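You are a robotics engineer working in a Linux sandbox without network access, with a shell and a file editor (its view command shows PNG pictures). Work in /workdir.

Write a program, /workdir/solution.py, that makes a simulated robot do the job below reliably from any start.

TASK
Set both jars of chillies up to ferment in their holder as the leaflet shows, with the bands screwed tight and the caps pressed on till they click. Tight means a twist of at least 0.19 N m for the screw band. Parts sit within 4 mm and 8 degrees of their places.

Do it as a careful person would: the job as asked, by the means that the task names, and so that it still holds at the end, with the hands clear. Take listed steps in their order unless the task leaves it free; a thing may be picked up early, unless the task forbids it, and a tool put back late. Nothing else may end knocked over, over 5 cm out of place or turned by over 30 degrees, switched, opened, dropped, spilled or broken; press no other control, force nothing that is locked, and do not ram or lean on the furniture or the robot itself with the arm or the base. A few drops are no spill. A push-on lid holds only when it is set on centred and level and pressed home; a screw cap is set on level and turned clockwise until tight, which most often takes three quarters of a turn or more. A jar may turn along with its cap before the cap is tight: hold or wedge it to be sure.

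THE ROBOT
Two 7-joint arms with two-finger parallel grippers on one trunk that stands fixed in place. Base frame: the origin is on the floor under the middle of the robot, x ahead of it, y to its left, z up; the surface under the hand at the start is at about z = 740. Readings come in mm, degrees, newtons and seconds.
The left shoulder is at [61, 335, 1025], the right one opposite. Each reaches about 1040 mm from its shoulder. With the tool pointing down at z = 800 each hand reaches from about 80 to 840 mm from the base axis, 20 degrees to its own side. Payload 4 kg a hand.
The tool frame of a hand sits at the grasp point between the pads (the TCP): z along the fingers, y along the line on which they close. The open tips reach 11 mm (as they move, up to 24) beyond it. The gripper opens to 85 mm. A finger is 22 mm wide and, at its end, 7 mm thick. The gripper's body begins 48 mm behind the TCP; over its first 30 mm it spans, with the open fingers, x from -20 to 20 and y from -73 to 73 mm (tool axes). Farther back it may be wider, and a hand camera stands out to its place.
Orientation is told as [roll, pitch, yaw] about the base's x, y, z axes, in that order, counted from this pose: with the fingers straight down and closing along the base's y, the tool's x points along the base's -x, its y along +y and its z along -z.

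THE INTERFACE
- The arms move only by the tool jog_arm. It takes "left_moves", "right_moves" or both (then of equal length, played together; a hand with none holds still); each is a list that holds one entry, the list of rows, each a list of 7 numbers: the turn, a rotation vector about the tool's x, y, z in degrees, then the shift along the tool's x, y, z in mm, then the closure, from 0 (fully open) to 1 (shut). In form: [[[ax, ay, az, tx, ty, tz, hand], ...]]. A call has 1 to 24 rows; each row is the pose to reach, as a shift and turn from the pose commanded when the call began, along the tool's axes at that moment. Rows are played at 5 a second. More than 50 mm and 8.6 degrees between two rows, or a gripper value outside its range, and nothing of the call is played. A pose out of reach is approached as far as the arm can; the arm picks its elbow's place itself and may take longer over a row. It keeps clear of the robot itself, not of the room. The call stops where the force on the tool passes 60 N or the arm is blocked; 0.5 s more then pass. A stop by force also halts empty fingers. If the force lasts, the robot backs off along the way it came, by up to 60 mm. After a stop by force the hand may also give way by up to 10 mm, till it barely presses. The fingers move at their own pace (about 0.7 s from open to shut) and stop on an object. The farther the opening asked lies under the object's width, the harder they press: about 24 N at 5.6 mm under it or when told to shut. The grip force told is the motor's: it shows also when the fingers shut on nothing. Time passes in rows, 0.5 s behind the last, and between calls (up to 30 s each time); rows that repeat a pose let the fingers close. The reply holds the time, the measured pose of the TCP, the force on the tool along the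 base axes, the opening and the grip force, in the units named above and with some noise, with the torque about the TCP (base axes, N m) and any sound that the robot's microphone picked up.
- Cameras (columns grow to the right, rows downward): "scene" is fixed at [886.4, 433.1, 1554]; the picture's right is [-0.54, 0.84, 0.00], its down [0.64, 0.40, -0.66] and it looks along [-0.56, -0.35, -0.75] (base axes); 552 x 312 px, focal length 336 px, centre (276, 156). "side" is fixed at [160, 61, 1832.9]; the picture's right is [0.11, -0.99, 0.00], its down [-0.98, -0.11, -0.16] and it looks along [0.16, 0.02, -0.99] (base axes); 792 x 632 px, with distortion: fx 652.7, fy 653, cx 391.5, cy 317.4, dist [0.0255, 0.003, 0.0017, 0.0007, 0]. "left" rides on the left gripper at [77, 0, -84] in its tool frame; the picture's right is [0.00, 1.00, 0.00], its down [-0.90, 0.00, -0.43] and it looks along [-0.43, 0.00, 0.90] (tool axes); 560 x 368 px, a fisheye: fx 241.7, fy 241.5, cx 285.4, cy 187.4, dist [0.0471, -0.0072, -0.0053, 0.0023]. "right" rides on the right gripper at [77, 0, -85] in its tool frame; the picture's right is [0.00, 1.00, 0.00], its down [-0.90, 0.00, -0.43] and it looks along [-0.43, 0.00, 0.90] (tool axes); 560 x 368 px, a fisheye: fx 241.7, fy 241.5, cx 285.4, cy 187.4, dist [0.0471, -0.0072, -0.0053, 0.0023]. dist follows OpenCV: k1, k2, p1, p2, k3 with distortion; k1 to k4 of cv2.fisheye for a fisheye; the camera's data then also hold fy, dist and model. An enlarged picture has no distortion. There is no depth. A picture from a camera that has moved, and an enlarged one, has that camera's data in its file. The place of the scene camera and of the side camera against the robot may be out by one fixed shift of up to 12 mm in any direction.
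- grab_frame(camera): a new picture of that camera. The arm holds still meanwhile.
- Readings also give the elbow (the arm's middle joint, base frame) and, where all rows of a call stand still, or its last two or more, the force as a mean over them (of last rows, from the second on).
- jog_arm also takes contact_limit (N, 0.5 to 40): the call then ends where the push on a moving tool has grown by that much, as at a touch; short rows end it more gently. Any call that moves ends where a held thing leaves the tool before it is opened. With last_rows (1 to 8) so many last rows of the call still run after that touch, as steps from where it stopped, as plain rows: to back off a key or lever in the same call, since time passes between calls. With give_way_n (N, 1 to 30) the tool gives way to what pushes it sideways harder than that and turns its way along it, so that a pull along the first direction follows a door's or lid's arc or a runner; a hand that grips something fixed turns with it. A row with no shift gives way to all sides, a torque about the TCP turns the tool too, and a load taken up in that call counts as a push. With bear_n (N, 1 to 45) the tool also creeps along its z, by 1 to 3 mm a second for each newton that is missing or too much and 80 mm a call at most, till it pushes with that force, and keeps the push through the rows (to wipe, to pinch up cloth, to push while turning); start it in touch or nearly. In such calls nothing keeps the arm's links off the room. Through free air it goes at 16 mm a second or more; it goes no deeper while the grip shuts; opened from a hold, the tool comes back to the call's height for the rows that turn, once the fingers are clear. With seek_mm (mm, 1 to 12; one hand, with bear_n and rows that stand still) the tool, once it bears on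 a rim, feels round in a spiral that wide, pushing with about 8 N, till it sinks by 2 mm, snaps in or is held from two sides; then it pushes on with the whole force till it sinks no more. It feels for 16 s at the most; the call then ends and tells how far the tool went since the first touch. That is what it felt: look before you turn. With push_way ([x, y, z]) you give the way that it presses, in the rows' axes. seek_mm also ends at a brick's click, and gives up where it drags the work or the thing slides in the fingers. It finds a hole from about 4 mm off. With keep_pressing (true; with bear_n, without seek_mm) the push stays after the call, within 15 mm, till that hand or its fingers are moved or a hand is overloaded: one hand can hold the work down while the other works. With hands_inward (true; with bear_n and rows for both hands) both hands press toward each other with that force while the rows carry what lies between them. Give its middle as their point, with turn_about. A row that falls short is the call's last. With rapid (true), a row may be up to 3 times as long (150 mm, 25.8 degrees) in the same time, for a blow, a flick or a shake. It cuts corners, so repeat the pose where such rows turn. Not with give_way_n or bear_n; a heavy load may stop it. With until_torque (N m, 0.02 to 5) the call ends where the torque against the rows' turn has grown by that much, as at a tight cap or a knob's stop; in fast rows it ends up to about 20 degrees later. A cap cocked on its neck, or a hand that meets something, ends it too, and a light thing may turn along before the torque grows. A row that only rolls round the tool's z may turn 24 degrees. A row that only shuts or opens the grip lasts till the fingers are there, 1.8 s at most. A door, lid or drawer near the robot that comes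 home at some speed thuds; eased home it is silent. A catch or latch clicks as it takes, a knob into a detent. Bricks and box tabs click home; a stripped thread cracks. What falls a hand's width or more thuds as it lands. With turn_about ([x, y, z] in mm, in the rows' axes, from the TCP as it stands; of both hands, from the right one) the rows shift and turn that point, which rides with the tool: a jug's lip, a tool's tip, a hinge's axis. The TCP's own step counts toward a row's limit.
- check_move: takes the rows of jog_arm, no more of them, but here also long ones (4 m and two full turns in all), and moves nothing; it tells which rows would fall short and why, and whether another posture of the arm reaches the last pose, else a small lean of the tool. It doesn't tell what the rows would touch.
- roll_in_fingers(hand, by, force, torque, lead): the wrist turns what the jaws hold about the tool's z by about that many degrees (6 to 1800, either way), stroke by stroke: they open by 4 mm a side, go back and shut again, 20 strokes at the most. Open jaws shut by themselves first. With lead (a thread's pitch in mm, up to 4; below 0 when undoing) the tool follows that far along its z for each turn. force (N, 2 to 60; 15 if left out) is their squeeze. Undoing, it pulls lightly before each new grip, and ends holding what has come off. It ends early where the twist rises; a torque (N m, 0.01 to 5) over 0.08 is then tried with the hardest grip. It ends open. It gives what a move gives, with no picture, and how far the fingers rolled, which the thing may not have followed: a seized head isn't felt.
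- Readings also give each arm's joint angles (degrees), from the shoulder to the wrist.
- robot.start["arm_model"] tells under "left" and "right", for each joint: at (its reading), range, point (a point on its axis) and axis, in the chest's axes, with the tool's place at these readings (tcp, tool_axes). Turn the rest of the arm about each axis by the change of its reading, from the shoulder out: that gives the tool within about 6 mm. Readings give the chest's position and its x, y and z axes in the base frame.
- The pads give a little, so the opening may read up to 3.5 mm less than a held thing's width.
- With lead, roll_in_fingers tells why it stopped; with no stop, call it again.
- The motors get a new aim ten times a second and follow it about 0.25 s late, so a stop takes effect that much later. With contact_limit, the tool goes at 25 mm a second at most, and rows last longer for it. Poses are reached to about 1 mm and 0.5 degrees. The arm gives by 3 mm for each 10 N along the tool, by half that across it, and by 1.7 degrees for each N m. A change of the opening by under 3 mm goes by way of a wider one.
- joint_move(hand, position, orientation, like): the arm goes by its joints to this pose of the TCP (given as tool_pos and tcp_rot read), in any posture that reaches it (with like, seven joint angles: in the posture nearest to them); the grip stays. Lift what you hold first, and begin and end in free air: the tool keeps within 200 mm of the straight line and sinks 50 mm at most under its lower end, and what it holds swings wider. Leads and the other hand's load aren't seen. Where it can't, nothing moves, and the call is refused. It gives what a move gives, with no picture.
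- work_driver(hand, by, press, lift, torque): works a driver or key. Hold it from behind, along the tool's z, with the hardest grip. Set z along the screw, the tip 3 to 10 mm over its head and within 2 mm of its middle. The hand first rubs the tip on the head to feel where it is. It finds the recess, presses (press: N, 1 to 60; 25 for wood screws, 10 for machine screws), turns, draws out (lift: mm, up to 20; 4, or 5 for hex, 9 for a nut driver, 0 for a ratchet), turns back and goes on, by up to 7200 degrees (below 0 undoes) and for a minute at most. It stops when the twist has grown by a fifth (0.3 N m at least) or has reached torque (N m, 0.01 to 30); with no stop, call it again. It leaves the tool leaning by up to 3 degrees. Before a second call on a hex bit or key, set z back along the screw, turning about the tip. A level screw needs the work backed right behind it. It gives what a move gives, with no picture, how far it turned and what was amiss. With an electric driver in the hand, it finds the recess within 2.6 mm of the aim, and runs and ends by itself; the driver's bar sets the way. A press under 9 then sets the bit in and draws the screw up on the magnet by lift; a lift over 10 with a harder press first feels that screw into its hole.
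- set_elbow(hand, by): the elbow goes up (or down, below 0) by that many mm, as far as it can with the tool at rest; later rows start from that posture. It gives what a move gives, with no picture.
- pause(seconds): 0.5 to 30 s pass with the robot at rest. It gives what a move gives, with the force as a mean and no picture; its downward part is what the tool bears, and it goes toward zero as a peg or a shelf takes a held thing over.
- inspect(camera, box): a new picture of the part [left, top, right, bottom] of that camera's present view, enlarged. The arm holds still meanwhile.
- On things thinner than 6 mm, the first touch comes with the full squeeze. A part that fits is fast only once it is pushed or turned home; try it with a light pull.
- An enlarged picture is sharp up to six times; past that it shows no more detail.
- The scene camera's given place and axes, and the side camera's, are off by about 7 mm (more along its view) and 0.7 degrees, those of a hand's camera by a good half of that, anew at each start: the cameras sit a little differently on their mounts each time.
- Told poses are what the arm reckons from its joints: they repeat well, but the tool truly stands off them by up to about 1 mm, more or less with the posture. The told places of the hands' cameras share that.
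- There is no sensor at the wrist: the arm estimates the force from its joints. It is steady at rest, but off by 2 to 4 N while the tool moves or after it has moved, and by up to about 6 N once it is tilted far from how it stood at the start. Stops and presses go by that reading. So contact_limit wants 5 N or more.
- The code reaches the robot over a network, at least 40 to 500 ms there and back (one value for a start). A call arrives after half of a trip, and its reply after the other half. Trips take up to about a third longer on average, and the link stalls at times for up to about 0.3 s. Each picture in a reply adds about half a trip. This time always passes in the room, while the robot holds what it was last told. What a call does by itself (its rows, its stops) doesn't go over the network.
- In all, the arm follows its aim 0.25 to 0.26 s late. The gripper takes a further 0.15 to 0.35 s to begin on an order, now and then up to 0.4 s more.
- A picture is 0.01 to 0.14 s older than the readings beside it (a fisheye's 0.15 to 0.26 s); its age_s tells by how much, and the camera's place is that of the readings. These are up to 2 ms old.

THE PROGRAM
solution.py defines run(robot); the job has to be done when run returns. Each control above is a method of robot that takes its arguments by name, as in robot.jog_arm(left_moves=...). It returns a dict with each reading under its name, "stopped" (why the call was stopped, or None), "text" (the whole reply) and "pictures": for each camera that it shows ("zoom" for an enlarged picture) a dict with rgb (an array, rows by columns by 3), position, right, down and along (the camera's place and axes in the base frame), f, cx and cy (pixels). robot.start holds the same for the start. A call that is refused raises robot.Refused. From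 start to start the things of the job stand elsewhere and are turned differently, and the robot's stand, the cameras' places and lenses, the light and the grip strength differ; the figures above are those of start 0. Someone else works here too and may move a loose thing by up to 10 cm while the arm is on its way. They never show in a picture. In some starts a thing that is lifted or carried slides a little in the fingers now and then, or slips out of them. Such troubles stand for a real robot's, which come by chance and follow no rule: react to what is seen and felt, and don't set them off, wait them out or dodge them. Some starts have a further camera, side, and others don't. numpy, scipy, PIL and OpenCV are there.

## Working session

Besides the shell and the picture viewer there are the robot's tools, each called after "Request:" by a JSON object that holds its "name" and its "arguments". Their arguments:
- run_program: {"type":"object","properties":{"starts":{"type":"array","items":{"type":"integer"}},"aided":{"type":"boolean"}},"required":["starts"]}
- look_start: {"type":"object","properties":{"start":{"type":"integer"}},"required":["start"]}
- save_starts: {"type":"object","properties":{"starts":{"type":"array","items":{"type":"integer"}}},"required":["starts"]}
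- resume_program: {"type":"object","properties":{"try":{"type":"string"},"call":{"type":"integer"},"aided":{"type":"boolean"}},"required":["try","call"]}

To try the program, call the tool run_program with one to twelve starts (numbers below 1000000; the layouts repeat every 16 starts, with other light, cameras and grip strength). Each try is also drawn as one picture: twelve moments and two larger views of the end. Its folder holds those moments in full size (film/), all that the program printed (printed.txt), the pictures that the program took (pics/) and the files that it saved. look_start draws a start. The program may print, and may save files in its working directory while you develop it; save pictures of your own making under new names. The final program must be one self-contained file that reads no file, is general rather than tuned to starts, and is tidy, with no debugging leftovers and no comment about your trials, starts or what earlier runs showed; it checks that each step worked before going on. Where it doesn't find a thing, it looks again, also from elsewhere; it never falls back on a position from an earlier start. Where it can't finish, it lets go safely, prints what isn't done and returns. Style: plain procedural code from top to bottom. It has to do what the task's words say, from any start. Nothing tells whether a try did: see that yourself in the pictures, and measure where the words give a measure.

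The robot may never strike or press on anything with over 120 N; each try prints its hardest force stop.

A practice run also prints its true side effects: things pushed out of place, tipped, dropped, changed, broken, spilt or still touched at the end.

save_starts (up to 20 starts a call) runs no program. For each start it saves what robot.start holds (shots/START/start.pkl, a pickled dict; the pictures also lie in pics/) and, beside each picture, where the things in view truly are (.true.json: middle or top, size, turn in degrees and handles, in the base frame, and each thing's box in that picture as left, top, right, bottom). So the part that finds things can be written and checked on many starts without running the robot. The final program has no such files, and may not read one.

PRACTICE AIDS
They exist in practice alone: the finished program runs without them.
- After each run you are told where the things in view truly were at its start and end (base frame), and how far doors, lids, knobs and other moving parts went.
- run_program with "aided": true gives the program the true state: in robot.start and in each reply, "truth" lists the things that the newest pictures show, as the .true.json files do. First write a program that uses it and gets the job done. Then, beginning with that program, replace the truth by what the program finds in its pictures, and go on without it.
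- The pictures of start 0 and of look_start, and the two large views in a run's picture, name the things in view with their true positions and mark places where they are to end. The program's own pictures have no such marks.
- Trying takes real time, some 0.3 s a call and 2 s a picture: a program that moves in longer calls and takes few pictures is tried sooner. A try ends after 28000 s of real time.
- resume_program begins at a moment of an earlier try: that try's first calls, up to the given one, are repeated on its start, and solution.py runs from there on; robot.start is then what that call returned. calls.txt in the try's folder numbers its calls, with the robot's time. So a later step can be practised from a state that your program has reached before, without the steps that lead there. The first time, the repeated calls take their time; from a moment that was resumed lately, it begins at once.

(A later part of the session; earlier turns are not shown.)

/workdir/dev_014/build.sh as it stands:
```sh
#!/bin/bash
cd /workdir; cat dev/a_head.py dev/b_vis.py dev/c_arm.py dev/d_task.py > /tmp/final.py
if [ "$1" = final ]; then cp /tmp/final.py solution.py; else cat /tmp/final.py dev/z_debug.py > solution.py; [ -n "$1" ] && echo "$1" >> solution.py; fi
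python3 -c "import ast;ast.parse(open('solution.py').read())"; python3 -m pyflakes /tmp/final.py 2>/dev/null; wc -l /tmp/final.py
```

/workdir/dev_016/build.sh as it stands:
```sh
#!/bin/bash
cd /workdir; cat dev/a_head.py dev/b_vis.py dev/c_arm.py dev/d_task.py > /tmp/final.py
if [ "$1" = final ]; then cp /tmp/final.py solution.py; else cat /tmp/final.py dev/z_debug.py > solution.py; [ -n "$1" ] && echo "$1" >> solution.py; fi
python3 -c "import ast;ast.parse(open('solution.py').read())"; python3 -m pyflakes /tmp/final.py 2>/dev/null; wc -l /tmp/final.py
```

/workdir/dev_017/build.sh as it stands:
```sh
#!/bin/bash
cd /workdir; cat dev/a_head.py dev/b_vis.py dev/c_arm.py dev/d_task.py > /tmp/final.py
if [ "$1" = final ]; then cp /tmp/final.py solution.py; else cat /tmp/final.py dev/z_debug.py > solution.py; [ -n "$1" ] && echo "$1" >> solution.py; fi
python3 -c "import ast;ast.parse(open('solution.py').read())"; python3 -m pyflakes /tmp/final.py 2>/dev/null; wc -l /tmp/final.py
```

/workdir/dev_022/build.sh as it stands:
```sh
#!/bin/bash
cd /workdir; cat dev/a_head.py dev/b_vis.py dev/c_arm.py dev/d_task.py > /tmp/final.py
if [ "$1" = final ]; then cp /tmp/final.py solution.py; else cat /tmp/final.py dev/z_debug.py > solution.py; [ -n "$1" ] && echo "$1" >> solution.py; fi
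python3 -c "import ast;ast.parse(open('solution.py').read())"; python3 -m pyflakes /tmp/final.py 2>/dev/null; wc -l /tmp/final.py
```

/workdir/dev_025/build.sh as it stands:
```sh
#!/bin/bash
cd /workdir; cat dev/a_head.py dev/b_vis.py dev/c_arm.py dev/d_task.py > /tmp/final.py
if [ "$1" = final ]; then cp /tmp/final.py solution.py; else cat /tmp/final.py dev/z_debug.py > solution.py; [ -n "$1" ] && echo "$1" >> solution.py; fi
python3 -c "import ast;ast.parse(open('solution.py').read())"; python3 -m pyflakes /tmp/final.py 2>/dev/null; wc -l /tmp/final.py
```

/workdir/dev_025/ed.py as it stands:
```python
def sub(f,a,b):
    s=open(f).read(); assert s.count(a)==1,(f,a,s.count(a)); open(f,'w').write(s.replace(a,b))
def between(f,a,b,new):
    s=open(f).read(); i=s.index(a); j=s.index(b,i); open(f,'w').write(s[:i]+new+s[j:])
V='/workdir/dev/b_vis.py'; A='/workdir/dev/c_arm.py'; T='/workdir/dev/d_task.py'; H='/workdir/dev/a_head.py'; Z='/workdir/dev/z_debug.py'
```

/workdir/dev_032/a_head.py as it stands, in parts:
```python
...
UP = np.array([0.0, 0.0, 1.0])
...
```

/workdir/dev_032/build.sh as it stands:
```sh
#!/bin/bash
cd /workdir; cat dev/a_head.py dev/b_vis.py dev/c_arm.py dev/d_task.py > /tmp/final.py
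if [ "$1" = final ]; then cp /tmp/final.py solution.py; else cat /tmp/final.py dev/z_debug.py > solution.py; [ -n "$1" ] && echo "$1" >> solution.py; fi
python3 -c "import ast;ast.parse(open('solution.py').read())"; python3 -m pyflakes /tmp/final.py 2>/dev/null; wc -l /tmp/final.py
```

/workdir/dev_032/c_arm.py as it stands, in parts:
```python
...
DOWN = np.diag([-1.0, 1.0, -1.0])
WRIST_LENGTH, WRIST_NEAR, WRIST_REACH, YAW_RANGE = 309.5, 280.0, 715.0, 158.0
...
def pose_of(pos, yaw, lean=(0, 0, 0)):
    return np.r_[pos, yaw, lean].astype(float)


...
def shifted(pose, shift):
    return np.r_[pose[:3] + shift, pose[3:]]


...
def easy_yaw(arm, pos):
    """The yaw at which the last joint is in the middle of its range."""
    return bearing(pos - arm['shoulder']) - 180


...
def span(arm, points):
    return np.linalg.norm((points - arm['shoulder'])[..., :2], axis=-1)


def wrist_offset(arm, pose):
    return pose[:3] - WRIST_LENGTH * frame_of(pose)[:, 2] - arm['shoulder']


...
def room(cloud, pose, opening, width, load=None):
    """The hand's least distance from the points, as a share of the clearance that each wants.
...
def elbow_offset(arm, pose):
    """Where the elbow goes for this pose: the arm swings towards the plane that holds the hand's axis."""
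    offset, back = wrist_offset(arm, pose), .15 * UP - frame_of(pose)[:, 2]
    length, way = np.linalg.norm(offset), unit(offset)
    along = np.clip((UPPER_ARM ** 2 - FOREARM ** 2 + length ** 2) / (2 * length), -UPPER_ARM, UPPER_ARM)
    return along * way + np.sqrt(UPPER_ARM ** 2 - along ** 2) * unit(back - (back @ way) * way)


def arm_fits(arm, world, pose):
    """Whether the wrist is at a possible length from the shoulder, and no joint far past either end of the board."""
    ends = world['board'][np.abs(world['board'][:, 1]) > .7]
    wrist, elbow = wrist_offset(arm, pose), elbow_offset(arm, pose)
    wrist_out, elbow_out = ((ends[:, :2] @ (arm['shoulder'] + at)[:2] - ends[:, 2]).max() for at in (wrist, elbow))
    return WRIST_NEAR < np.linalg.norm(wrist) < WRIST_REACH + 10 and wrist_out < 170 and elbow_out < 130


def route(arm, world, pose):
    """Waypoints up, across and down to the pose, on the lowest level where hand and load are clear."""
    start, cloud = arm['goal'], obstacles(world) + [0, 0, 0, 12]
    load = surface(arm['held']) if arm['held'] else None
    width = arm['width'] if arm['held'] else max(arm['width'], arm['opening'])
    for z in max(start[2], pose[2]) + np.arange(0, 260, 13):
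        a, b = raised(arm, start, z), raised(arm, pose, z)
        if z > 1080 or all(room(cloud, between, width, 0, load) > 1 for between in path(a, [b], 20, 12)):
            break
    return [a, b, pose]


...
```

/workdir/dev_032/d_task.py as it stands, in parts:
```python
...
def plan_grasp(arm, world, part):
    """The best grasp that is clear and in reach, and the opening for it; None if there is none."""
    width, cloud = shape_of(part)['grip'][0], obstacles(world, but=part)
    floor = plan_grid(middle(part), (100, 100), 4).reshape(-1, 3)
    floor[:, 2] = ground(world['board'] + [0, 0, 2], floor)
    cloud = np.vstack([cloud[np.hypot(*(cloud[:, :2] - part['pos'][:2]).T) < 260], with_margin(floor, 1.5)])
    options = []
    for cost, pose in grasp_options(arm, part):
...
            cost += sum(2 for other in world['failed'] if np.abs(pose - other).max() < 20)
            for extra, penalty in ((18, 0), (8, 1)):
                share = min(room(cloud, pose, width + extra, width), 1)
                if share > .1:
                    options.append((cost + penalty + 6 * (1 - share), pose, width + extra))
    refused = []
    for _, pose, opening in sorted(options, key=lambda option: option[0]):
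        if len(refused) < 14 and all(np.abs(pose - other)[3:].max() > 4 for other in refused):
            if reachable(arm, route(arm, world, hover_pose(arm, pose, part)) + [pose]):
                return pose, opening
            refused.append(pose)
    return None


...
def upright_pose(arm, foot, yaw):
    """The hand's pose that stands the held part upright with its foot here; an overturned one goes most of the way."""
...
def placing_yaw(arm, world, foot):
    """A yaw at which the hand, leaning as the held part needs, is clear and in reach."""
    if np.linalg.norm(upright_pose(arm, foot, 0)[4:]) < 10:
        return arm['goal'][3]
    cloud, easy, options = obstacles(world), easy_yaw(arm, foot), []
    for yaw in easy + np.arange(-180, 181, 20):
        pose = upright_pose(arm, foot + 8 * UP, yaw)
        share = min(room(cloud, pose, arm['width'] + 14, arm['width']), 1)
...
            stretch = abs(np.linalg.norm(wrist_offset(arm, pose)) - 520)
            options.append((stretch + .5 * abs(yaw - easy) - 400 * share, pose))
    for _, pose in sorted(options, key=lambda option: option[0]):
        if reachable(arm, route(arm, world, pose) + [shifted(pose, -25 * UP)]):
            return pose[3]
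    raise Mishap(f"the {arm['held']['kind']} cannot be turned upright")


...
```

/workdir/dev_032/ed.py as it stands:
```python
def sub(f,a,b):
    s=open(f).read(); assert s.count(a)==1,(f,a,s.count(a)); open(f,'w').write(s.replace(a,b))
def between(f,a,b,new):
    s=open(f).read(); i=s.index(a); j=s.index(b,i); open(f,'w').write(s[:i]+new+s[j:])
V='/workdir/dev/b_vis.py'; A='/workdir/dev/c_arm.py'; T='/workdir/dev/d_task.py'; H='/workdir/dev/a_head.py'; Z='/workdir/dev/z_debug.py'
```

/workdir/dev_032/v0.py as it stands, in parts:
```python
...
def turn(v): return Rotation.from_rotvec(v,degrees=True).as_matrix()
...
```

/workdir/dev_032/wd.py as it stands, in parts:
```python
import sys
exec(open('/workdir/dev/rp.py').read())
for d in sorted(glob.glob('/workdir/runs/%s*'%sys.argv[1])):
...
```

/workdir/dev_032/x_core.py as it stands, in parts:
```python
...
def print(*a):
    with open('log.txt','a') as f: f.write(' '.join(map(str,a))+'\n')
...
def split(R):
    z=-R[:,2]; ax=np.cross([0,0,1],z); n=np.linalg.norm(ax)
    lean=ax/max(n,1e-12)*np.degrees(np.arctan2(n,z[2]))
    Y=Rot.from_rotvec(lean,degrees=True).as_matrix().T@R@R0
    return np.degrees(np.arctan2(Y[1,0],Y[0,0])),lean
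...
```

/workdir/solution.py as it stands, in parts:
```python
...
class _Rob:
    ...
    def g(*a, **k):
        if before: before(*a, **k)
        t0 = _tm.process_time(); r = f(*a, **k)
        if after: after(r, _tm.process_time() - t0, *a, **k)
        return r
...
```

View /workdir/runs/032_start177/film.png

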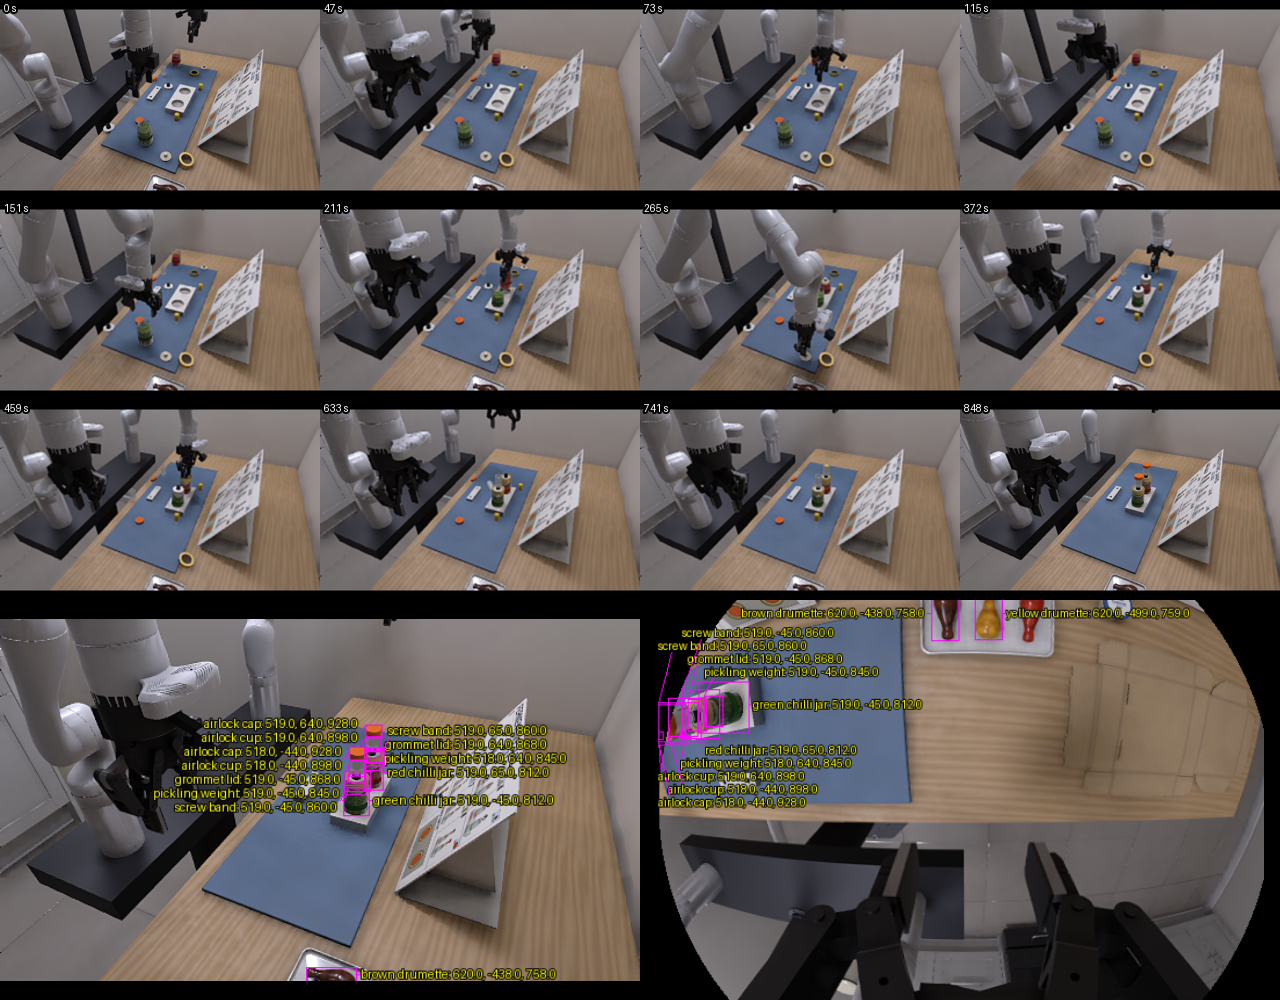

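```bash
cd /workdir; cat > /tmp/e.py <<'E'
exec(open('/workdir/dev/ed.py').read())
between(A,"def arm_fits(","def route(",'''def strain(arm, world, pose):
    """0 while wrist and elbow keep near the board; 1 or more if they swing far past its ends, or cannot reach."""
    ends = world['board'][np.abs(world['board'][:, 1]) > .7]
    wrist, elbow = wrist_offset(arm, pose), elbow_offset(arm, pose)
    wrist_out, elbow_out = ((ends[:, :2] @ (arm['shoulder'] + at)[:2] - ends[:, 2]).max() for at in (wrist, elbow))
    in_reach = WRIST_NEAR < np.linalg.norm(wrist) < WRIST_REACH + 10
    return max(wrist_out - 100, elbow_out - 55, 0) / 70 if in_reach else 1


''')
sub(T,"""        if arm_fits(arm, world, shifted(pose, 10 * UP)):
            cost += sum(""","""        effort = strain(arm, world, shifted(pose, 10 * UP))
        if effort < 1:
            cost += 2 * effort + sum(""")
sub(T,"""        share = min(room(cloud, pose, arm['width'] + 14, arm['width']), 1)
        if share > .2 and arm_fits(arm, world, pose):
""","""        share, effort = min(room(cloud, pose, arm['width'] + 14, arm['width']), 1), strain(arm, world, pose)
        if share > .2 and effort < 1:
""")
sub(T,"options.append((stretch + .5 * abs(yaw - easy) - 400 * share, pose))","options.append((stretch + .5 * abs(yaw - easy) + 200 * effort - 400 * share, pose))")
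E
python3 /tmp/e.py; dev/build.sh; awk 'length>120' /tmp/final.py
cat > /tmp/t.py <<'E'
exec(open('/workdir/dev/rp.py').read())
# placing options left for a part held at a pitch, for every stand of the robot
for hx,hy in ((470,10),(470,60),(520,-40),(520,10),(520,60),(520,160),(570,60),(570,110),(570,160)):
    board=np.array([[0,1,hy+378],[0,-1,378-hy],[1,0,hx+107],[-1,0,207-hx]],float); w=dict(board=board); row=[]
    for sign in (1,-1):
        for side in (1,-1):
            foot=np.array([hx,hy+55*side,888.]); arm=dict(shoulder=np.array([61,335.*sign,1025]))
            if span(arm,foot)>680: row.append('-'); continue
            r=[]
            for pitch in (40,60,90):
                n=0
                for sg in (1,):
                    f=DOWN@turn([0,pitch*sg,0]); arm['held']=dict(kind='cup',axis=UP@f,pos=(-50*UP)@f+[0,0,15]); arm['pose']=pose_of([0,0,0],0)
                    n+=sum(strain(arm,w,upright_pose(arm,foot,y))<1 for y in easy_yaw(arm,foot)+np.arange(-180,181,20))
                r.append(int(n))
            row.append(r)
    print(hx,hy,row)
E
python3 /tmp/t.py
```

```text
1631 /tmp/final.py
470 10 [[19, 7, 7], [13, 11, 7], [13, 11, 7], [17, 7, 5]]
470 60 [[19, 9, 7], [15, 12, 6], [11, 11, 6], [15, 9, 5]]
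520 -40 [[13, 8, 6], [11, 9, 6], [13, 11, 7], [15, 9, 5]]
520 10 [[15, 9, 5], [11, 11, 6], [11, 11, 6], [13, 7, 5]]
520 60 [[15, 8, 5], [13, 11, 7], [9, 9, 6], [13, 8, 6]]
520 160 [[19, 12, 7], [15, 10, 6], '-', [11, 5, 5]]
570 60 [[13, 9, 6], [11, 11, 6], [9, 9, 6], [11, 9, 5]]
570 110 [[13, 11, 5], [11, 11, 7], '-', [9, 7, 5]]
570 160 [[15, 12, 5], [13, 11, 9], '-', [9, 6, 5]]
```

```bash
cd /workdir; for f in runs/0[0-3]*/printed.txt; do if grep -q "slipped" $f; then echo "== $f"; grep -v "^ \|^$" $f | cut -c1-130 | head -7; fi; done 2>/dev/null | tail -90; ls runs | wc -l
```

```text
== runs/016_start113/printed.txt
[78] green jar: the green jar slipped out of the fingers
[165] green jar: the weight is not where it was
[171] green jar: the weight is not where it was
[475] Both jars are set up.
== runs/016_start115/printed.txt
[116] red jar: the weight slipped out of the fingers
[138] red jar: the weight is handed over by way of the board
[155] red jar: the weight is handed over by way of the board
[172] red jar: the weight is handed over by way of the board
[462] green jar: the bell is not where it was
[468] green jar: the bell is not where it was
[509] green jar: no clear grasp of the cap was found
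== runs/016_start123/printed.txt
[181] red jar: the lid is not where it was
[187] red jar: the lid is not where it was
[331] green jar: the cup slipped out of the fingers
[462] Both jars are set up.
== runs/022_start129/printed.txt
[83] green jar: the green jar slipped out of the fingers
[148] green jar: the green jar does not go into its place
[213] green jar: the green jar does not go into its place
[278] green jar: the green jar does not go into its place
[343] green jar: the green jar does not go into its place
[408] green jar: the green jar does not go into its place
[473] green jar: the green jar does not go into its place
== runs/022_start136/printed.txt
[105] red jar: the red jar slipped out of the fingers
[194] red jar: the lid is not where it was
[349] Not done: red jar: the lid and all after it are not in place
== runs/026_start163/printed.txt
red jar: the weight slipped out of the fingers
red jar: the weight is handed over by way of the board
Not done: green jar: the weight and all after it are not in place
== runs/027_start172/printed.txt
[349] green jar: the cup is not where it was
[377] green jar: no clear grasp of the cup was found
[385] green jar: no clear grasp of the cup was found
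[393] green jar: no clear grasp of the cup was found
[400] green jar: no clear grasp of the cup was found
[429] red jar: no clear grasp of the cup was found
[436] red jar: no clear grasp of the cup was found
== runs/032_start177/printed.txt
[338] red jar: the cup slipped out of the fingers
[345] red jar: no clear grasp of the cup was found
[349] red jar: no clear grasp of the cup was found
[465] Both jars are set up.
135
```

```bash
cd /workdir; dev/build.sh final; python3 - <<'E'
import ast,collections,builtins
src=open('/workdir/solution.py').read(); t=ast.parse(src)
loads=collections.Counter(n.id for n in ast.walk(t) if isinstance(n,ast.Name) and isinstance(n.ctx,ast.Load))
top=set()
for n in t.body:
    if isinstance(n,(ast.FunctionDef,ast.ClassDef)): top.add(n.name)
    elif isinstance(n,ast.Assign): top|={m.id for x in n.targets for m in ast.walk(x) if isinstance(m,ast.Name)}
    elif isinstance(n,(ast.Import,ast.ImportFrom)): top|={a.asname or a.name for a in n.names}
print('unused',[n for n in top if not loads[n]])
for f in t.body:
    if isinstance(f,ast.FunctionDef):
        st={n.id for n in ast.walk(f) if isinstance(n,ast.Name) and isinstance(n.ctx,ast.Store)}|{a.arg for g in ast.walk(f) if isinstance(g,(ast.FunctionDef,ast.Lambda)) for a in g.args.args+([g.args.vararg] if g.args.vararg else [])+([g.args.kwarg] if g.args.kwarg else [])}|{h.name for h in ast.walk(f) if isinstance(h,ast.ExceptHandler) and h.name}|{g.name for g in ast.walk(f) if isinstance(g,ast.FunctionDef) and g is not f}
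        ld={n.id for n in ast.walk(f) if isinstance(n,ast.Name) and isinstance(n.ctx,ast.Load)}
        u=st-ld-{'_'}; d=ld-st-top-set(dir(builtins)); sh=st&top
        if u or d or sh: print(f.name,'unused',u,'undefined',d,'shadows',sh)
print(max(map(len,src.split('\n'))), [w for w in ('open(','truth','pickle','debug','TODO','start 0') if w in src])
E
grep -n "#" solution.py | grep -v "# ----"
```

```text
1631 /tmp/final.py
unused ['run']
move unused set() undefined {'step', 'hold', 'swing', 'rough'} shadows set()
120 []
15:# Scores of a fit: what will do for a part that is expected there, and what makes sure of one that is not.
20:# Colours as ranges of log(R/G), log(B/G) and brightness in a white-balanced picture.
32:# profile: the outer contour (r, z); rings: circular edges (r, z); walls: cylinder sides (r, z0, z1);
33:# solids: what hides edges (r0, r1, z0, z1); skin: (colour, r, z); spot: the telling face (colour, r0, r1, z);
34:# grip: the width there and the fingertips' height; seat: the height of its foot over the pocket's floor.
64:# A weight or lid that has fallen over rests on its rim at one of these tilts, and shows its underside.
265:        # A jar shows its label from the front, and its chillies in full colour only through the mouth.
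572:# A hand's pose is (x, y, z, yaw, lean): fingers down, turned by yaw, then tipped by the rotation vector lean.
862:# Views of the board from either end: ahead of its middle, towards the hand's side, and the camera's side.
1176:# The parts that are let down loose into a mouth, and how far off its middle they may stay.
1421:# The push (N) on the band's top and the twist (N m) that ends the turn, try by try; 0.19 N m count as tight.
```

Request:
{"name": "run_program", "arguments": {"starts": [185,186,187,188,189,190,191,192,193,194,195,196]}}

```text
start 185: the program ran to its end; ended at 706 s after 445 calls; force stops 0; side effects: none; picture: runs/033_start185/film.png
truly, at the start (base frame, mm): red chilli jar middle [367.0, 346.0, 800.0], turned 167.0 degrees; pickling weight middle [574.0, 382.0, 763.0], turned 82.0 degrees; grommet lid middle [288.0, 190.0, 754.0], turned 174.0 degrees; airlock cup middle [420.0, -203.0, 783.0], turned -31.0 degrees; airlock bell middle [292.0, -30.0, 758.0], turned -30.0 degrees; green chilli jar middle [558.0, -100.0, 800.0], turned -25.0 degrees; pickling weight middle [332.0, -183.0, 763.0], turned -58.0 degrees; grommet lid middle [424.0, 69.0, 762.0], turned 178.0 degrees; airlock cup middle [320.0, 261.0, 783.0], turned 19.0 degrees; airlock bell middle [281.0, 132.0, 758.0], turned -88.0 degrees; screw band middle [501.0, 388.0, 758.0], turned 94.0 degrees; airlock cap middle [462.0, 265.0, 756.0], turned -115.0 degrees; screw band middle [570.0, -230.0, 758.0], turned -53.0 degrees; airlock cap middle [347.0, -67.0, 756.0], turned 41.0 degrees; jar holder middle [520.0, 60.0, 765.0], turned -90.0 degrees; blue prep board middle [470.0, 60.0, 753.0], turned -90.0 degrees
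truly, at the end (base frame, mm): red chilli jar middle [520.0, 115.0, 812.0], turned -116.0 degrees; pickling weight middle [520.0, 115.0, 845.0], turned 67.0 degrees; grommet lid middle [520.0, 115.0, 868.0], turned -172.0 degrees; airlock cup middle [520.0, 5.0, 898.0], turned -76.0 degrees; airlock bell middle [521.0, 5.0, 910.0], turned -29.0 degrees; green chilli jar middle [520.0, 5.0, 812.0], turned -130.0 degrees; pickling weight middle [521.0, 5.0, 845.0], turned -72.0 degrees; grommet lid middle [521.0, 5.0, 868.0], turned 88.0 degrees; airlock cup middle [520.0, 116.0, 898.0], turned 34.0 degrees; airlock bell middle [521.0, 116.0, 910.0], turned -86.0 degrees; screw band middle [520.0, 115.0, 860.0], turned -132.0 degrees; airlock cap middle [520.0, 116.0, 928.0], turned -115.0 degrees; screw band middle [520.0, 5.0, 860.0], turned 79.0 degrees; airlock cap middle [520.0, 5.0, 928.0], turned 41.0 degrees; yellow drumette middle [620.0, -449.0, 759.0], turned -2.0 degrees; red drumette middle [620.0, -512.0, 758.0], turned 176.0 degrees
Both jars are set up.

start 186: the program ran to its end; ended at 961 s after 477 calls; force stops 0; side effects: none; picture: runs/033_start186/film.png
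truly, at the start (base frame, mm): red chilli jar middle [580.0, 232.0, 800.0], turned -23.0 degrees; pickling weight middle [663.0, 298.0, 753.0], turned 152.0 degrees; grommet lid middle [419.0, 376.0, 762.0], turned 166.0 degrees; airlock cup middle [303.0, -220.0, 773.0], turned 73.0 degrees; airlock bell middle [490.0, 415.0, 750.0], turned -178.0 degrees; green chilli jar middle [474.0, -368.0, 800.0], turned -18.0 degrees; pickling weight middle [610.0, 62.0, 763.0], turned -42.0 degrees; grommet lid middle [412.0, 26.0, 762.0], turned -95.0 degrees; airlock cup middle [281.0, -143.0, 773.0], turned -180.0 degrees; airlock bell middle [438.0, -211.0, 768.0], turned -171.0 degrees; screw band middle [474.0, 238.0, 758.0], turned -132.0 degrees; airlock cap middle [333.0, 345.0, 756.0], turned 103.0 degrees; screw band middle [381.0, -306.0, 758.0], turned -140.0 degrees; airlock cap middle [299.0, -85.0, 753.0], turned 115.0 degrees; brown drumette middle [620.0, -438.0, 758.0], turned -176.0 degrees; yellow drumette middle [620.0, -499.0, 759.0], turned -2.0 degrees
truly, at the end (base frame, mm): red chilli jar middle [520.0, 64.0, 812.0], turned 48.0 degrees; pickling weight middle [519.0, 64.0, 845.0], turned 132.0 degrees; grommet lid middle [520.0, 64.0, 868.0], turned 147.0 degrees; airlock cup middle [520.0, -46.0, 898.0], turned 28.0 degrees; airlock bell middle [520.0, 64.0, 910.0], turned 57.0 degrees; green chilli jar middle [520.0, -46.0, 812.0], turned -120.0 degrees; pickling weight middle [520.0, -46.0, 845.0], turned -53.0 degrees; grommet lid middle [520.0, -46.0, 868.0], turned 88.0 degrees; airlock cup middle [520.0, 64.0, 898.0], turned -166.0 degrees; airlock bell middle [521.0, -46.0, 910.0], turned -167.0 degrees; screw band middle [520.0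, 64.0, 860.0], turned -5.0 degrees; airlock cap middle [520.0, 64.0, 928.0], turned 103.0 degrees; screw band middle [520.0, -46.0, 860.0], turned -5.0 degrees; airlock cap middle [520.0, -46.0, 928.0], turned 116.0 degrees; yellow drumette middle [620.0, -499.0, 759.0], turned -2.0 degrees; brown drumette middle [620.0, -438.0, 758.0], turned -176.0 degrees
Both jars are set up.

start 187: the program ran to its end; ended at 858 s after 502 calls; force stops 0; side effects: none; picture: runs/033_start187/film.png
truly, at the start (base frame, mm): red chilli jar middle [641.0, 248.0, 800.0], turned -136.0 degrees; pickling weight middle [714.0, 334.0, 753.0], turned -62.0 degrees; grommet lid middle [398.0, 368.0, 762.0], turned -63.0 degrees; airlock cup middle [380.0, 113.0, 783.0], turned 47.0 degrees; airlock bell middle [598.0, 424.0, 768.0], turned 156.0 degrees; green chilli jar middle [594.0, -100.0, 800.0], turned 61.0 degrees; pickling weight middle [595.0, -182.0, 763.0], turned -15.0 degrees; grommet lid middle [466.0, 145.0, 762.0], turned -166.0 degrees; airlock cup middle [393.0, 222.0, 783.0], turned -123.0 degrees; airlock bell middle [337.0, -26.0, 750.0], turned 92.0 degrees; screw band middle [540.0, 270.0, 758.0], turned -170.0 degrees; airlock cap middle [528.0, 398.0, 756.0], turned -128.0 degrees; screw band middle [505.0, -280.0, 758.0], turned -69.0 degrees; airlock cap middle [512.0, -205.0, 756.0], turned 7.0 degrees; jar holder middle [570.0, 60.0, 765.0], turned -90.0 degrees; blue prep board middle [520.0, 60.0, 753.0], turned -90.0 degrees
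truly, at the end (base frame, mm): red chilli jar middle [570.0, 115.0, 812.0], turned 119.0 degrees; pickling weight middle [574.0, 114.0, 845.0], turned -154.0 degrees; grommet lid middle [570.0, 115.0, 868.0], turned -79.0 degrees; airlock cup middle [569.0, 5.0, 898.0], turned 2.0 degrees; airlock bell middle [571.0, 116.0, 910.0], turned 155.0 degrees; green chilli jar middle [569.0, 5.0, 812.0], turned 145.0 degrees; pickling weight middle [570.0, 6.0, 845.0], turned 76.0 degrees; grommet lid middle [570.0, 5.0, 868.0], turned 158.0 degrees; airlock cup middle [570.0, 115.0, 898.0], turned -108.0 degrees; airlock bell middle [569.0, 5.0, 910.0], turned -78.0 degrees; screw band middle [570.0, 115.0, 860.0], turned -33.0 degrees; airlock cap middle [570.0, 115.0, 928.0], turned -129.0 degrees; screw band middle [569.0, 5.0, 860.0], turned 41.0 degrees; airlock cap middle [569.0, 5.0, 928.0], turned 7.0 degrees; yellow drumette middle [670.0, -449.0, 759.0], turned -2.0 degrees; red drumette middle [670.0, -512.0, 758.0], turned 176.0 degrees
red jar: the weight has been moved
red jar: the weight is not where it was
green jar: the weight slipped out of the fingers
Both jars are set up.

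start 188: the program ran to its end; ended at 879 s after 472 calls; force stops 0; side effects: none; picture: runs/033_start188/film.png
truly, at the start (base frame, mm): red chilli jar middle [595.0, 183.0, 800.0], turned 75.0 degrees; pickling weight middle [571.0, 398.0, 761.0], turned -56.0 degrees; grommet lid middle [431.0, 257.0, 762.0], turned -68.0 degrees; airlock cup middle [372.0, 111.0, 783.0], turned 64.0 degrees; airlock bell middle [364.0, 329.0, 768.0], turned -70.0 degrees; green chilli jar middle [532.0, -163.0, 800.0], turned -136.0 degrees; pickling weight middle [662.0, -352.0, 763.0], turned 61.0 degrees; grommet lid middle [344.0, -134.0, 757.0], turned -135.0 degrees; airlock cup middle [486.0, 15.0, 766.0], turned -95.0 degrees; airlock bell middle [494.0, -341.0, 768.0], turned -169.0 degrees; screw band middle [511.0, 219.0, 758.0], turned 105.0 degrees; airlock cap middle [653.0, 372.0, 756.0], turned 152.0 degrees; screw band middle [563.0, -354.0, 758.0], turned 72.0 degrees; airlock cap middle [374.0, -246.0, 756.0], turned 150.0 degrees; jar holder middle [570.0, 10.0, 765.0], turned -90.0 degrees; blue prep board middle [520.0, 10.0, 753.0], turned -90.0 degrees
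truly, at the end (base frame, mm): red chilli jar middle [570.0, 65.0, 812.0], turned 156.0 degrees; pickling weight middle [570.0, 65.0, 845.0], turned 113.0 degrees; grommet lid middle [570.0, 66.0, 868.0], turned 13.0 degrees; airlock cup middle [570.0, 66.0, 898.0], turned 79.0 degrees; airlock bell middle [570.0, 66.0, 910.0], turned -71.0 degrees; green chilli jar middle [569.0, -45.0, 812.0], turned 127.0 degrees; pickling weight middle [568.0, -46.0, 845.0], turned 51.0 degrees; grommet lid middle [569.0, -45.0, 868.0], turned -143.0 degrees; airlock cup middle [568.0, -45.0, 898.0], turned -43.0 degrees; airlock bell middle [569.0, -46.0, 910.0], turned 82.0 degrees; screw band middle [570.0, 65.0, 860.0], turned -117.0 degrees; airlock cap middle [570.0, 66.0, 928.0], turned 152.0 degrees; screw band middle [569.0, -45.0, 860.0], turned -133.0 degrees; airlock cap middle [568.0, -45.0, 928.0], turned 150.0 degrees; yellow drumette middle [670.0, -499.0, 759.0], turned -2.0 degrees; brown drumette middle [670.0, -438.0, 758.0], turned -176.0 degrees
red jar: the lid has been moved
red jar: the lid is not where it was
Both jars are set up.

start 189: the program ran to its end; ended at 725 s after 453 calls; force stops 0; side effects: none; picture: runs/033_start189/film.png
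truly, at the start (base frame, mm): red chilli jar middle [532.0, 532.0, 800.0], turned -148.0 degrees; pickling weight middle [615.0, 308.0, 763.0], turned -173.0 degrees; grommet lid middle [650.0, 433.0, 757.0], turned 61.0 degrees; airlock cup middle [400.0, 141.0, 783.0], turned 31.0 degrees; airlock bell middle [608.0, 181.0, 768.0], turned 173.0 degrees; green chilli jar middle [367.0, -175.0, 800.0], turned 74.0 degrees; pickling weight middle [663.0, -100.0, 753.0], turned 77.0 degrees; grommet lid middle [440.0, -10.0, 762.0], turned 95.0 degrees; airlock cup middle [360.0, -54.0, 783.0], turned 131.0 degrees; airlock bell middle [533.0, -193.0, 768.0], turned -118.0 degrees; screw band middle [398.0, 446.0, 758.0], turned 116.0 degrees; airlock cap middle [312.0, 302.0, 756.0], turned -78.0 degrees; screw band middle [296.0, 130.0, 755.0], turned -159.0 degrees; airlock cap middle [319.0, 48.0, 756.0], turned -153.0 degrees; jar holder middle [520.0, 160.0, 765.0], turned -90.0 degrees; blue prep board middle [470.0, 160.0, 753.0], turned -90.0 degrees
truly, at the end (base frame, mm): red chilli jar middle [519.0, 215.0, 812.0], turned -155.0 degrees; pickling weight middle [519.0, 216.0, 845.0], turned 28.0 degrees; grommet lid middle [519.0, 215.0, 868.0], turned 167.0 degrees; airlock cup middle [519.0, 216.0, 898.0], turned 16.0 degrees; airlock bell middle [520.0, 215.0, 910.0], turned -21.0 degrees; green chilli jar middle [519.0, 105.0, 812.0], turned 148.0 degrees; pickling weight middle [519.0, 104.0, 845.0], turned 36.0 degrees; grommet lid middle [519.0, 105.0, 868.0], turned 107.0 degrees; airlock cup middle [518.0, 105.0, 898.0], turned 147.0 degrees; airlock bell middle [519.0, 105.0, 910.0], turned -121.0 degrees; screw band middle [519.0,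 215.0, 860.0], turned -15.0 degrees; airlock cap middle [519.0, 216.0, 928.0], turned 7.0 degrees; screw band middle [519.0, 105.0, 860.0], turned -30.0 degrees; airlock cap middle [518.0, 105.0, 928.0], turned -154.0 degrees; red drumette middle [620.0, -412.0, 758.0], turned 176.0 degrees; yellow drumette middle [620.0, -349.0, 759.0], turned -2.0 degrees
green jar: the lid has been moved
green jar: the lid is not where it was
Both jars are set up.

start 190: the program ran to its end; ended at 781 s after 447 calls; force stops 0; side effects: none; picture: runs/033_start190/film.png
truly, at the start (base frame, mm): red chilli jar middle [394.0, 282.0, 800.0], turned 159.0 degrees; pickling weight middle [476.0, 306.0, 763.0], turned -106.0 degrees; grommet lid middle [671.0, 470.0, 762.0], turned 174.0 degrees; airlock cup middle [337.0, 172.0, 773.0], turned -156.0 degrees; airlock bell middle [672.0, 83.0, 768.0], turned -10.0 degrees; green chilli jar middle [430.0, -23.0, 800.0], turned 0.0 degrees; pickling weight middle [576.0, -177.0, 763.0], turned -15.0 degrees; grommet lid middle [427.0, -228.0, 762.0], turned 62.0 degrees; airlock cup middle [615.0, 285.0, 783.0], turned -15.0 degrees; airlock bell middle [511.0, -101.0, 768.0], turned 131.0 degrees; screw band middle [579.0, 438.0, 758.0], turned 40.0 degrees; airlock cap middle [419.0, 459.0, 756.0], turned 31.0 degrees; screw band middle [642.0, -256.0, 758.0], turned 151.0 degrees; airlock cap middle [580.0, -61.0, 756.0], turned -34.0 degrees; jar holder middle [570.0, 110.0, 765.0], turned -90.0 degrees; blue prep board middle [520.0, 110.0, 753.0], turned -90.0 degrees
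truly, at the end (base frame, mm): red chilli jar middle [569.0, 164.0, 812.0], turned 147.0 degrees; pickling weight middle [569.0, 164.0, 845.0], turned -122.0 degrees; grommet lid middle [569.0, 164.0, 868.0], turned 155.0 degrees; airlock cup middle [570.0, 54.0, 898.0], turned -141.0 degrees; airlock bell middle [570.0, 165.0, 910.0], turned 32.0 degrees; green chilli jar middle [570.0, 54.0, 812.0], turned 80.0 degrees; pickling weight middle [571.0, 55.0, 845.0], turned -112.0 degrees; grommet lid middle [570.0, 54.0, 868.0], turned 54.0 degrees; airlock cup middle [569.0, 164.0, 898.0], turned -15.0 degrees; airlock bell middle [571.0, 54.0, 910.0], turned 129.0 degrees; screw band middle [569.0, 164.0, 860.0], turned 168.0 degrees; airlock cap middle [569.0, 164.0, 928.0], turned 31.0 degrees; screw band middle [570.0, 54.0, 860.0], turned -68.0 degrees; airlock cap middle [570.0, 54.0, 928.0], turned -35.0 degrees; yellow drumette middle [670.0, -399.0, 759.0], turned -2.0 degrees; red drumette middle [670.0, -462.0, 758.0], turned 176.0 degrees
Both jars are set up.

start 191: the program ran to its end; ended at 794 s after 440 calls; force stops 0; side effects: none; picture: runs/033_start191/film.png
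truly, at the start (base frame, mm): red chilli jar middle [429.0, 246.0, 800.0], turned 136.0 degrees; pickling weight middle [409.0, 414.0, 763.0], turned 77.0 degrees; grommet lid middle [467.0, 22.0, 762.0], turned -45.0 degrees; airlock cup middle [622.0, -36.0, 783.0], turned -147.0 degrees; airlock bell middle [670.0, 285.0, 768.0], turned -5.0 degrees; green chilli jar middle [541.0, -249.0, 800.0], turned 94.0 degrees; pickling weight middle [559.0, -135.0, 763.0], turned -157.0 degrees; grommet lid middle [351.0, 102.0, 759.0], turned 94.0 degrees; airlock cup middle [457.0, 105.0, 783.0], turned -132.0 degrees; airlock bell middle [328.0, -115.0, 758.0], turned 27.0 degrees; screw band middle [710.0, 418.0, 748.0], turned 7.0 degrees; airlock cap middle [518.0, 373.0, 756.0], turned -106.0 degrees; screw band middle [372.0, -200.0, 758.0], turned -14.0 degrees; airlock cap middle [362.0, -28.0, 756.0], turned 80.0 degrees; jar holder middle [570.0, 110.0, 765.0], turned -90.0 degrees; blue prep board middle [520.0, 110.0, 753.0], turned -90.0 degrees
truly, at the end (base frame, mm): red chilli jar middle [569.0, 165.0, 812.0], turned -146.0 degrees; pickling weight middle [569.0, 164.0, 845.0], turned 67.0 degrees; grommet lid middle [570.0, 55.0, 868.0], turned -26.0 degrees; airlock cup middle [570.0, 55.0, 898.0], turned -133.0 degrees; airlock bell middle [570.0, 164.0, 910.0], turned 148.0 degrees; green chilli jar middle [570.0, 55.0, 812.0], turned -2.0 degrees; pickling weight middle [571.0, 55.0, 845.0], turned -166.0 degrees; grommet lid middle [569.0, 165.0, 868.0], turned 84.0 degrees; airlock cup middle [569.0, 164.0, 898.0], turned -132.0 degrees; airlock bell middle [571.0, 55.0, 910.0], turned 29.0 degrees; screw band middle [569.0, 165.0,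 860.0], turned -6.0 degrees; airlock cap middle [569.0, 164.0, 928.0], turned -105.0 degrees; screw band middle [570.0, 55.0, 860.0], turned 138.0 degrees; airlock cap middle [570.0, 55.0, 928.0], turned 79.0 degrees; yellow drumette middle [670.0, -399.0, 759.0], turned -2.0 degrees; red drumette middle [670.0, -462.0, 758.0], turned 176.0 degrees
Both jars are set up.

start 192: the program ran to its end; ended at 732 s after 482 calls; force stops 0; side effects: none; picture: runs/033_start192/film.png
truly, at the start (base frame, mm): red chilli jar middle [574.0, 419.0, 800.0], turned -80.0 degrees; pickling weight middle [516.0, 245.0, 763.0], turned -114.0 degrees; grommet lid middle [392.0, 280.0, 762.0], turned 71.0 degrees; airlock cup middle [296.0, 355.0, 783.0], turned 150.0 degrees; airlock bell middle [302.0, -46.0, 768.0], turned 36.0 degrees; green chilli jar middle [547.0, -173.0, 800.0], turned -94.0 degrees; pickling weight middle [242.0, -85.0, 758.0], turned -125.0 degrees; grommet lid middle [302.0, -276.0, 762.0], turned -58.0 degrees; airlock cup middle [291.0, 38.0, 783.0], turned 103.0 degrees; airlock bell middle [238.0, -144.0, 750.0], turned 89.0 degrees; screw band middle [292.0, 249.0, 758.0], turned -12.0 degrees; airlock cap middle [275.0, 174.0, 756.0], turned 75.0 degrees; screw band middle [341.0, -168.0, 758.0], turned 38.0 degrees; airlock cap middle [564.0, -264.0, 756.0], turned -38.0 degrees; jar holder middle [470.0, 60.0, 765.0], turned -90.0 degrees; blue prep board middle [420.0, 60.0, 753.0], turned -90.0 degrees
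truly, at the end (base frame, mm): red chilli jar middle [470.0, 115.0, 812.0], turned -177.0 degrees; pickling weight middle [468.0, 115.0, 845.0], turned -127.0 degrees; grommet lid middle [469.0, 115.0, 868.0], turned 58.0 degrees; airlock cup middle [470.0, 115.0, 898.0], turned 165.0 degrees; airlock bell middle [470.0, 115.0, 910.0], turned 32.0 degrees; green chilli jar middle [469.0, 5.0, 812.0], turned 1.0 degrees; pickling weight middle [468.0, 5.0, 845.0], turned -135.0 degrees; grommet lid middle [470.0, 5.0, 868.0], turned 110.0 degrees; airlock cup middle [469.0, 4.0, 898.0], turned 44.0 degrees; airlock bell middle [470.0, 6.0, 910.0], turned -34.0 degrees; screw band middle [470.0, 115.0, 860.0], turned 122.0 degrees; airlock cap middle [470.0, 115.0, 928.0], turned 148.0 degrees; screw band middle [469.0, 5.0, 860.0], turned 68.0 degrees; airlock cap middle [469.0, 4.0, 928.0], turned -38.0 degrees; yellow drumette middle [570.0, -449.0, 759.0], turned -2.0 degrees; red drumette middle [570.0, -512.0, 758.0], turned 176.0 degrees
red jar: the band has been moved
red jar: the band is not where it was
Both jars are set up.

start 193: the program ran to its end; ended at 740 s after 441 calls; force stops 0; side effects: none; picture: runs/033_start193/film.png
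truly, at the start (base frame, mm): red chilli jar middle [363.0, 358.0, 800.0], turned -66.0 degrees; pickling weight middle [544.0, 380.0, 763.0], turned 59.0 degrees; grommet lid middle [413.0, 102.0, 762.0], turned 111.0 degrees; airlock cup middle [342.0, 201.0, 783.0], turned -3.0 degrees; airlock bell middle [581.0, 147.0, 768.0], turned -137.0 degrees; green chilli jar middle [469.0, -282.0, 800.0], turned 54.0 degrees; pickling weight middle [575.0, -325.0, 763.0], turned -177.0 degrees; grommet lid middle [288.0, -282.0, 754.0], turned 114.0 degrees; airlock cup middle [285.0, -68.0, 773.0], turned -34.0 degrees; airlock bell middle [544.0, -122.0, 768.0], turned -109.0 degrees; screw band middle [507.0, 287.0, 758.0], turned 104.0 degrees; airlock cap middle [305.0, 139.0, 754.0], turned -61.0 degrees; screw band middle [648.0, -308.0, 754.0], turned -79.0 degrees; airlock cap middle [395.0, -198.0, 756.0], turned -56.0 degrees; brown drumette middle [620.0, -438.0, 758.0], turned -176.0 degrees; yellow drumette middle [620.0, -499.0, 759.0], turned -2.0 degrees
truly, at the end (base frame, mm): red chilli jar middle [520.0, 65.0, 812.0], turned -164.0 degrees; pickling weight middle [521.0, 65.0, 845.0], turned 50.0 degrees; grommet lid middle [520.0, 65.0, 868.0], turned 89.0 degrees; airlock cup middle [519.0, 65.0, 898.0], turned 12.0 degrees; airlock bell middle [520.0, 65.0, 910.0], turned -138.0 degrees; green chilli jar middle [520.0, -46.0, 812.0], turned 129.0 degrees; pickling weight middle [521.0, -46.0, 845.0], turned 171.0 degrees; grommet lid middle [520.0, -45.0, 868.0], turned -109.0 degrees; airlock cup middle [520.0, -45.0, 898.0], turned -79.0 degrees; airlock bell middle [521.0, -46.0, 910.0], turned -31.0 degrees; screw band middle [520.0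, 65.0, 860.0], turned -116.0 degrees; airlock cap middle [519.0, 65.0, 928.0], turned -26.0 degrees; screw band middle [520.0, -46.0, 860.0], turned 38.0 degrees; airlock cap middle [520.0, -45.0, 928.0], turned -56.0 degrees; yellow drumette middle [620.0, -499.0, 759.0], turned -2.0 degrees; brown drumette middle [620.0, -438.0, 758.0], turned -176.0 degrees
Both jars are set up.

start 194: the program ran to its end; ended at 754 s after 455 calls; force stops 0; side effects: none; picture: runs/033_start194/film.png
truly, at the start (base frame, mm): red chilli jar middle [568.0, 323.0, 800.0], turned 72.0 degrees; pickling weight middle [544.0, 448.0, 761.0], turned -103.0 degrees; grommet lid middle [424.0, 229.0, 762.0], turned -43.0 degrees; airlock cup middle [432.0, 16.0, 783.0], turned -47.0 degrees; airlock bell middle [422.0, 112.0, 768.0], turned 36.0 degrees; green chilli jar middle [512.0, -258.0, 800.0], turned -10.0 degrees; pickling weight middle [595.0, -296.0, 763.0], turned -60.0 degrees; grommet lid middle [302.0, -152.0, 759.0], turned 15.0 degrees; airlock cup middle [377.0, -124.0, 783.0], turned -144.0 degrees; airlock bell middle [342.0, 155.0, 768.0], turned -18.0 degrees; screw band middle [298.0, 61.0, 755.0], turned -15.0 degrees; airlock cap middle [287.0, 323.0, 746.0], turned -46.0 degrees; screw band middle [472.0, -108.0, 758.0], turned -141.0 degrees; airlock cap middle [290.0, -232.0, 746.0], turned -127.0 degrees; jar holder middle [520.0, 60.0, 765.0], turned -90.0 degrees; blue prep board middle [470.0, 60.0, 753.0], turned -90.0 degrees
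truly, at the end (base frame, mm): red chilli jar middle [519.0, 115.0, 812.0], turned -26.0 degrees; pickling weight middle [519.0, 115.0, 845.0], turned 39.0 degrees; grommet lid middle [519.0, 115.0, 868.0], turned -125.0 degrees; airlock cup middle [519.0, 116.0, 898.0], turned -2.0 degrees; airlock bell middle [522.0, 6.0, 910.0], turned 78.0 degrees; green chilli jar middle [520.0, 5.0, 812.0], turned 64.0 degrees; pickling weight middle [520.0, 6.0, 845.0], turned -73.0 degrees; grommet lid middle [521.0, 6.0, 868.0], turned 151.0 degrees; airlock cup middle [521.0, 6.0, 898.0], turned -174.0 degrees; airlock bell middle [519.0, 115.0, 910.0], turned -16.0 degrees; screw band middle [519.0, 115.0, 860.0], turned 123.0 degrees; airlock cap middle [519.0, 116.0, 928.0], turned 148.0 degrees; screw band middle [520.0, 5.0, 860.0], turned -114.0 degrees; airlock cap middle [521.0, 6.0, 928.0], turned 70.0 degrees; yellow drumette middle [620.0, -449.0, 759.0], turned -2.0 degrees; red drumette middle [620.0, -512.0, 758.0], turned 176.0 degrees
Both jars are set up.

start 195: the program ran to its end; ended at 665 s after 435 calls; force stops 0; side effects: none; picture: runs/033_start195/film.png
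truly, at the start (base frame, mm): red chilli jar middle [657.0, 444.0, 795.0], turned 171.0 degrees; pickling weight middle [603.0, 349.0, 763.0], turned -76.0 degrees; grommet lid middle [472.0, 525.0, 762.0], turned 118.0 degrees; airlock cup middle [439.0, 447.0, 783.0], turned 167.0 degrees; airlock bell middle [290.0, 208.0, 758.0], turned 63.0 degrees; green chilli jar middle [592.0, -24.0, 800.0], turned -105.0 degrees; pickling weight middle [530.0, -228.0, 760.0], turned 43.0 degrees; grommet lid middle [373.0, -63.0, 762.0], turned 156.0 degrees; airlock cup middle [548.0, 318.0, 783.0], turned -170.0 degrees; airlock bell middle [529.0, -25.0, 768.0], turned 80.0 degrees; screw band middle [421.0, 357.0, 758.0], turned -16.0 degrees; airlock cap middle [355.0, 442.0, 756.0], turned 38.0 degrees; screw band middle [397.0, -203.0, 758.0], turned -23.0 degrees; airlock cap middle [638.0, -147.0, 753.0], turned -111.0 degrees; jar holder middle [520.0, 160.0, 765.0], turned -90.0 degrees; blue prep board middle [470.0, 160.0, 753.0], turned -90.0 degrees
truly, at the end (base frame, mm): red chilli jar middle [520.0, 215.0, 812.0], turned 155.0 degrees; pickling weight middle [520.0, 216.0, 845.0], turned 151.0 degrees; grommet lid middle [520.0, 215.0, 868.0], turned 100.0 degrees; airlock cup middle [520.0, 215.0, 898.0], turned 166.0 degrees; airlock bell middle [520.0, 215.0, 910.0], turned -74.0 degrees; green chilli jar middle [520.0, 105.0, 812.0], turned 156.0 degrees; pickling weight middle [520.0, 106.0, 845.0], turned 152.0 degrees; grommet lid middle [520.0, 105.0, 868.0], turned 148.0 degrees; airlock cup middle [520.0, 105.0, 898.0], turned -126.0 degrees; airlock bell middle [520.0, 106.0, 910.0], turned -149.0 degrees; screw band middle [520.0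, 215.0, 860.0], turned 86.0 degrees; airlock cap middle [520.0, 215.0, 928.0], turned 38.0 degrees; screw band middle [520.0, 105.0, 860.0], turned 116.0 degrees; airlock cap middle [520.0, 105.0, 928.0], turned -90.0 degrees; red drumette middle [620.0, -412.0, 758.0], turned 176.0 degrees; yellow drumette middle [620.0, -349.0, 759.0], turned -2.0 degrees
Both jars are set up.

start 196: the program ran to its end; ended at 696 s after 447 calls; force stops 0; side effects: none; picture: runs/033_start196/film.png
truly, at the start (base frame, mm): red chilli jar middle [482.0, 432.0, 800.0], turned -81.0 degrees; pickling weight middle [474.0, 323.0, 763.0], turned 178.0 degrees; grommet lid middle [460.0, 238.0, 762.0], turned 131.0 degrees; airlock cup middle [382.0, 148.0, 783.0], turned -72.0 degrees; airlock bell middle [571.0, 18.0, 768.0], turned 177.0 degrees; green chilli jar middle [355.0, -140.0, 800.0], turned 103.0 degrees; pickling weight middle [415.0, -274.0, 763.0], turned 66.0 degrees; grommet lid middle [555.0, -34.0, 762.0], turned 1.0 degrees; airlock cup middle [470.0, -154.0, 783.0], turned -158.0 degrees; airlock bell middle [318.0, 175.0, 768.0], turned -93.0 degrees; screw band middle [311.0, 386.0, 758.0], turned -107.0 degrees; airlock cap middle [241.0, 180.0, 751.0], turned 8.0 degrees; screw band middle [334.0, -264.0, 758.0], turned -175.0 degrees; airlock cap middle [236.0, 85.0, 746.0], turned 10.0 degrees; jar holder middle [470.0, 60.0, 765.0], turned -90.0 degrees; blue prep board middle [420.0, 60.0, 753.0], turned -90.0 degrees
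truly, at the end (base frame, mm): red chilli jar middle [470.0, 115.0, 812.0], turned 0.0 degrees; pickling weight middle [471.0, 118.0, 845.0], turned 168.0 degrees; grommet lid middle [471.0, 115.0, 868.0], turned 120.0 degrees; airlock cup middle [471.0, 115.0, 898.0], turned -87.0 degrees; airlock bell middle [470.0, 4.0, 910.0], turned -49.0 degrees; green chilli jar middle [470.0, 5.0, 812.0], turned -175.0 degrees; pickling weight middle [470.0, 5.0, 845.0], turned 57.0 degrees; grommet lid middle [470.0, 4.0, 868.0], turned 42.0 degrees; airlock cup middle [469.0, 4.0, 898.0], turned 157.0 degrees; airlock bell middle [471.0, 116.0, 910.0], turned -105.0 degrees; screw band middle [470.0, 115.0, 860.0], turned 3.0 degrees; airlock cap middle [471.0, 115.0, 928.0], turned -91.0 degrees; screw band middle [470.0, 5.0, 860.0], turned -37.0 degrees; airlock cap middle [469.0, 4.0, 928.0], turned 11.0 degrees; yellow drumette middle [570.0, -449.0, 759.0], turned -2.0 degrees; red drumette middle [570.0, -512.0, 758.0], turned 176.0 degrees
Both jars are set up.
```

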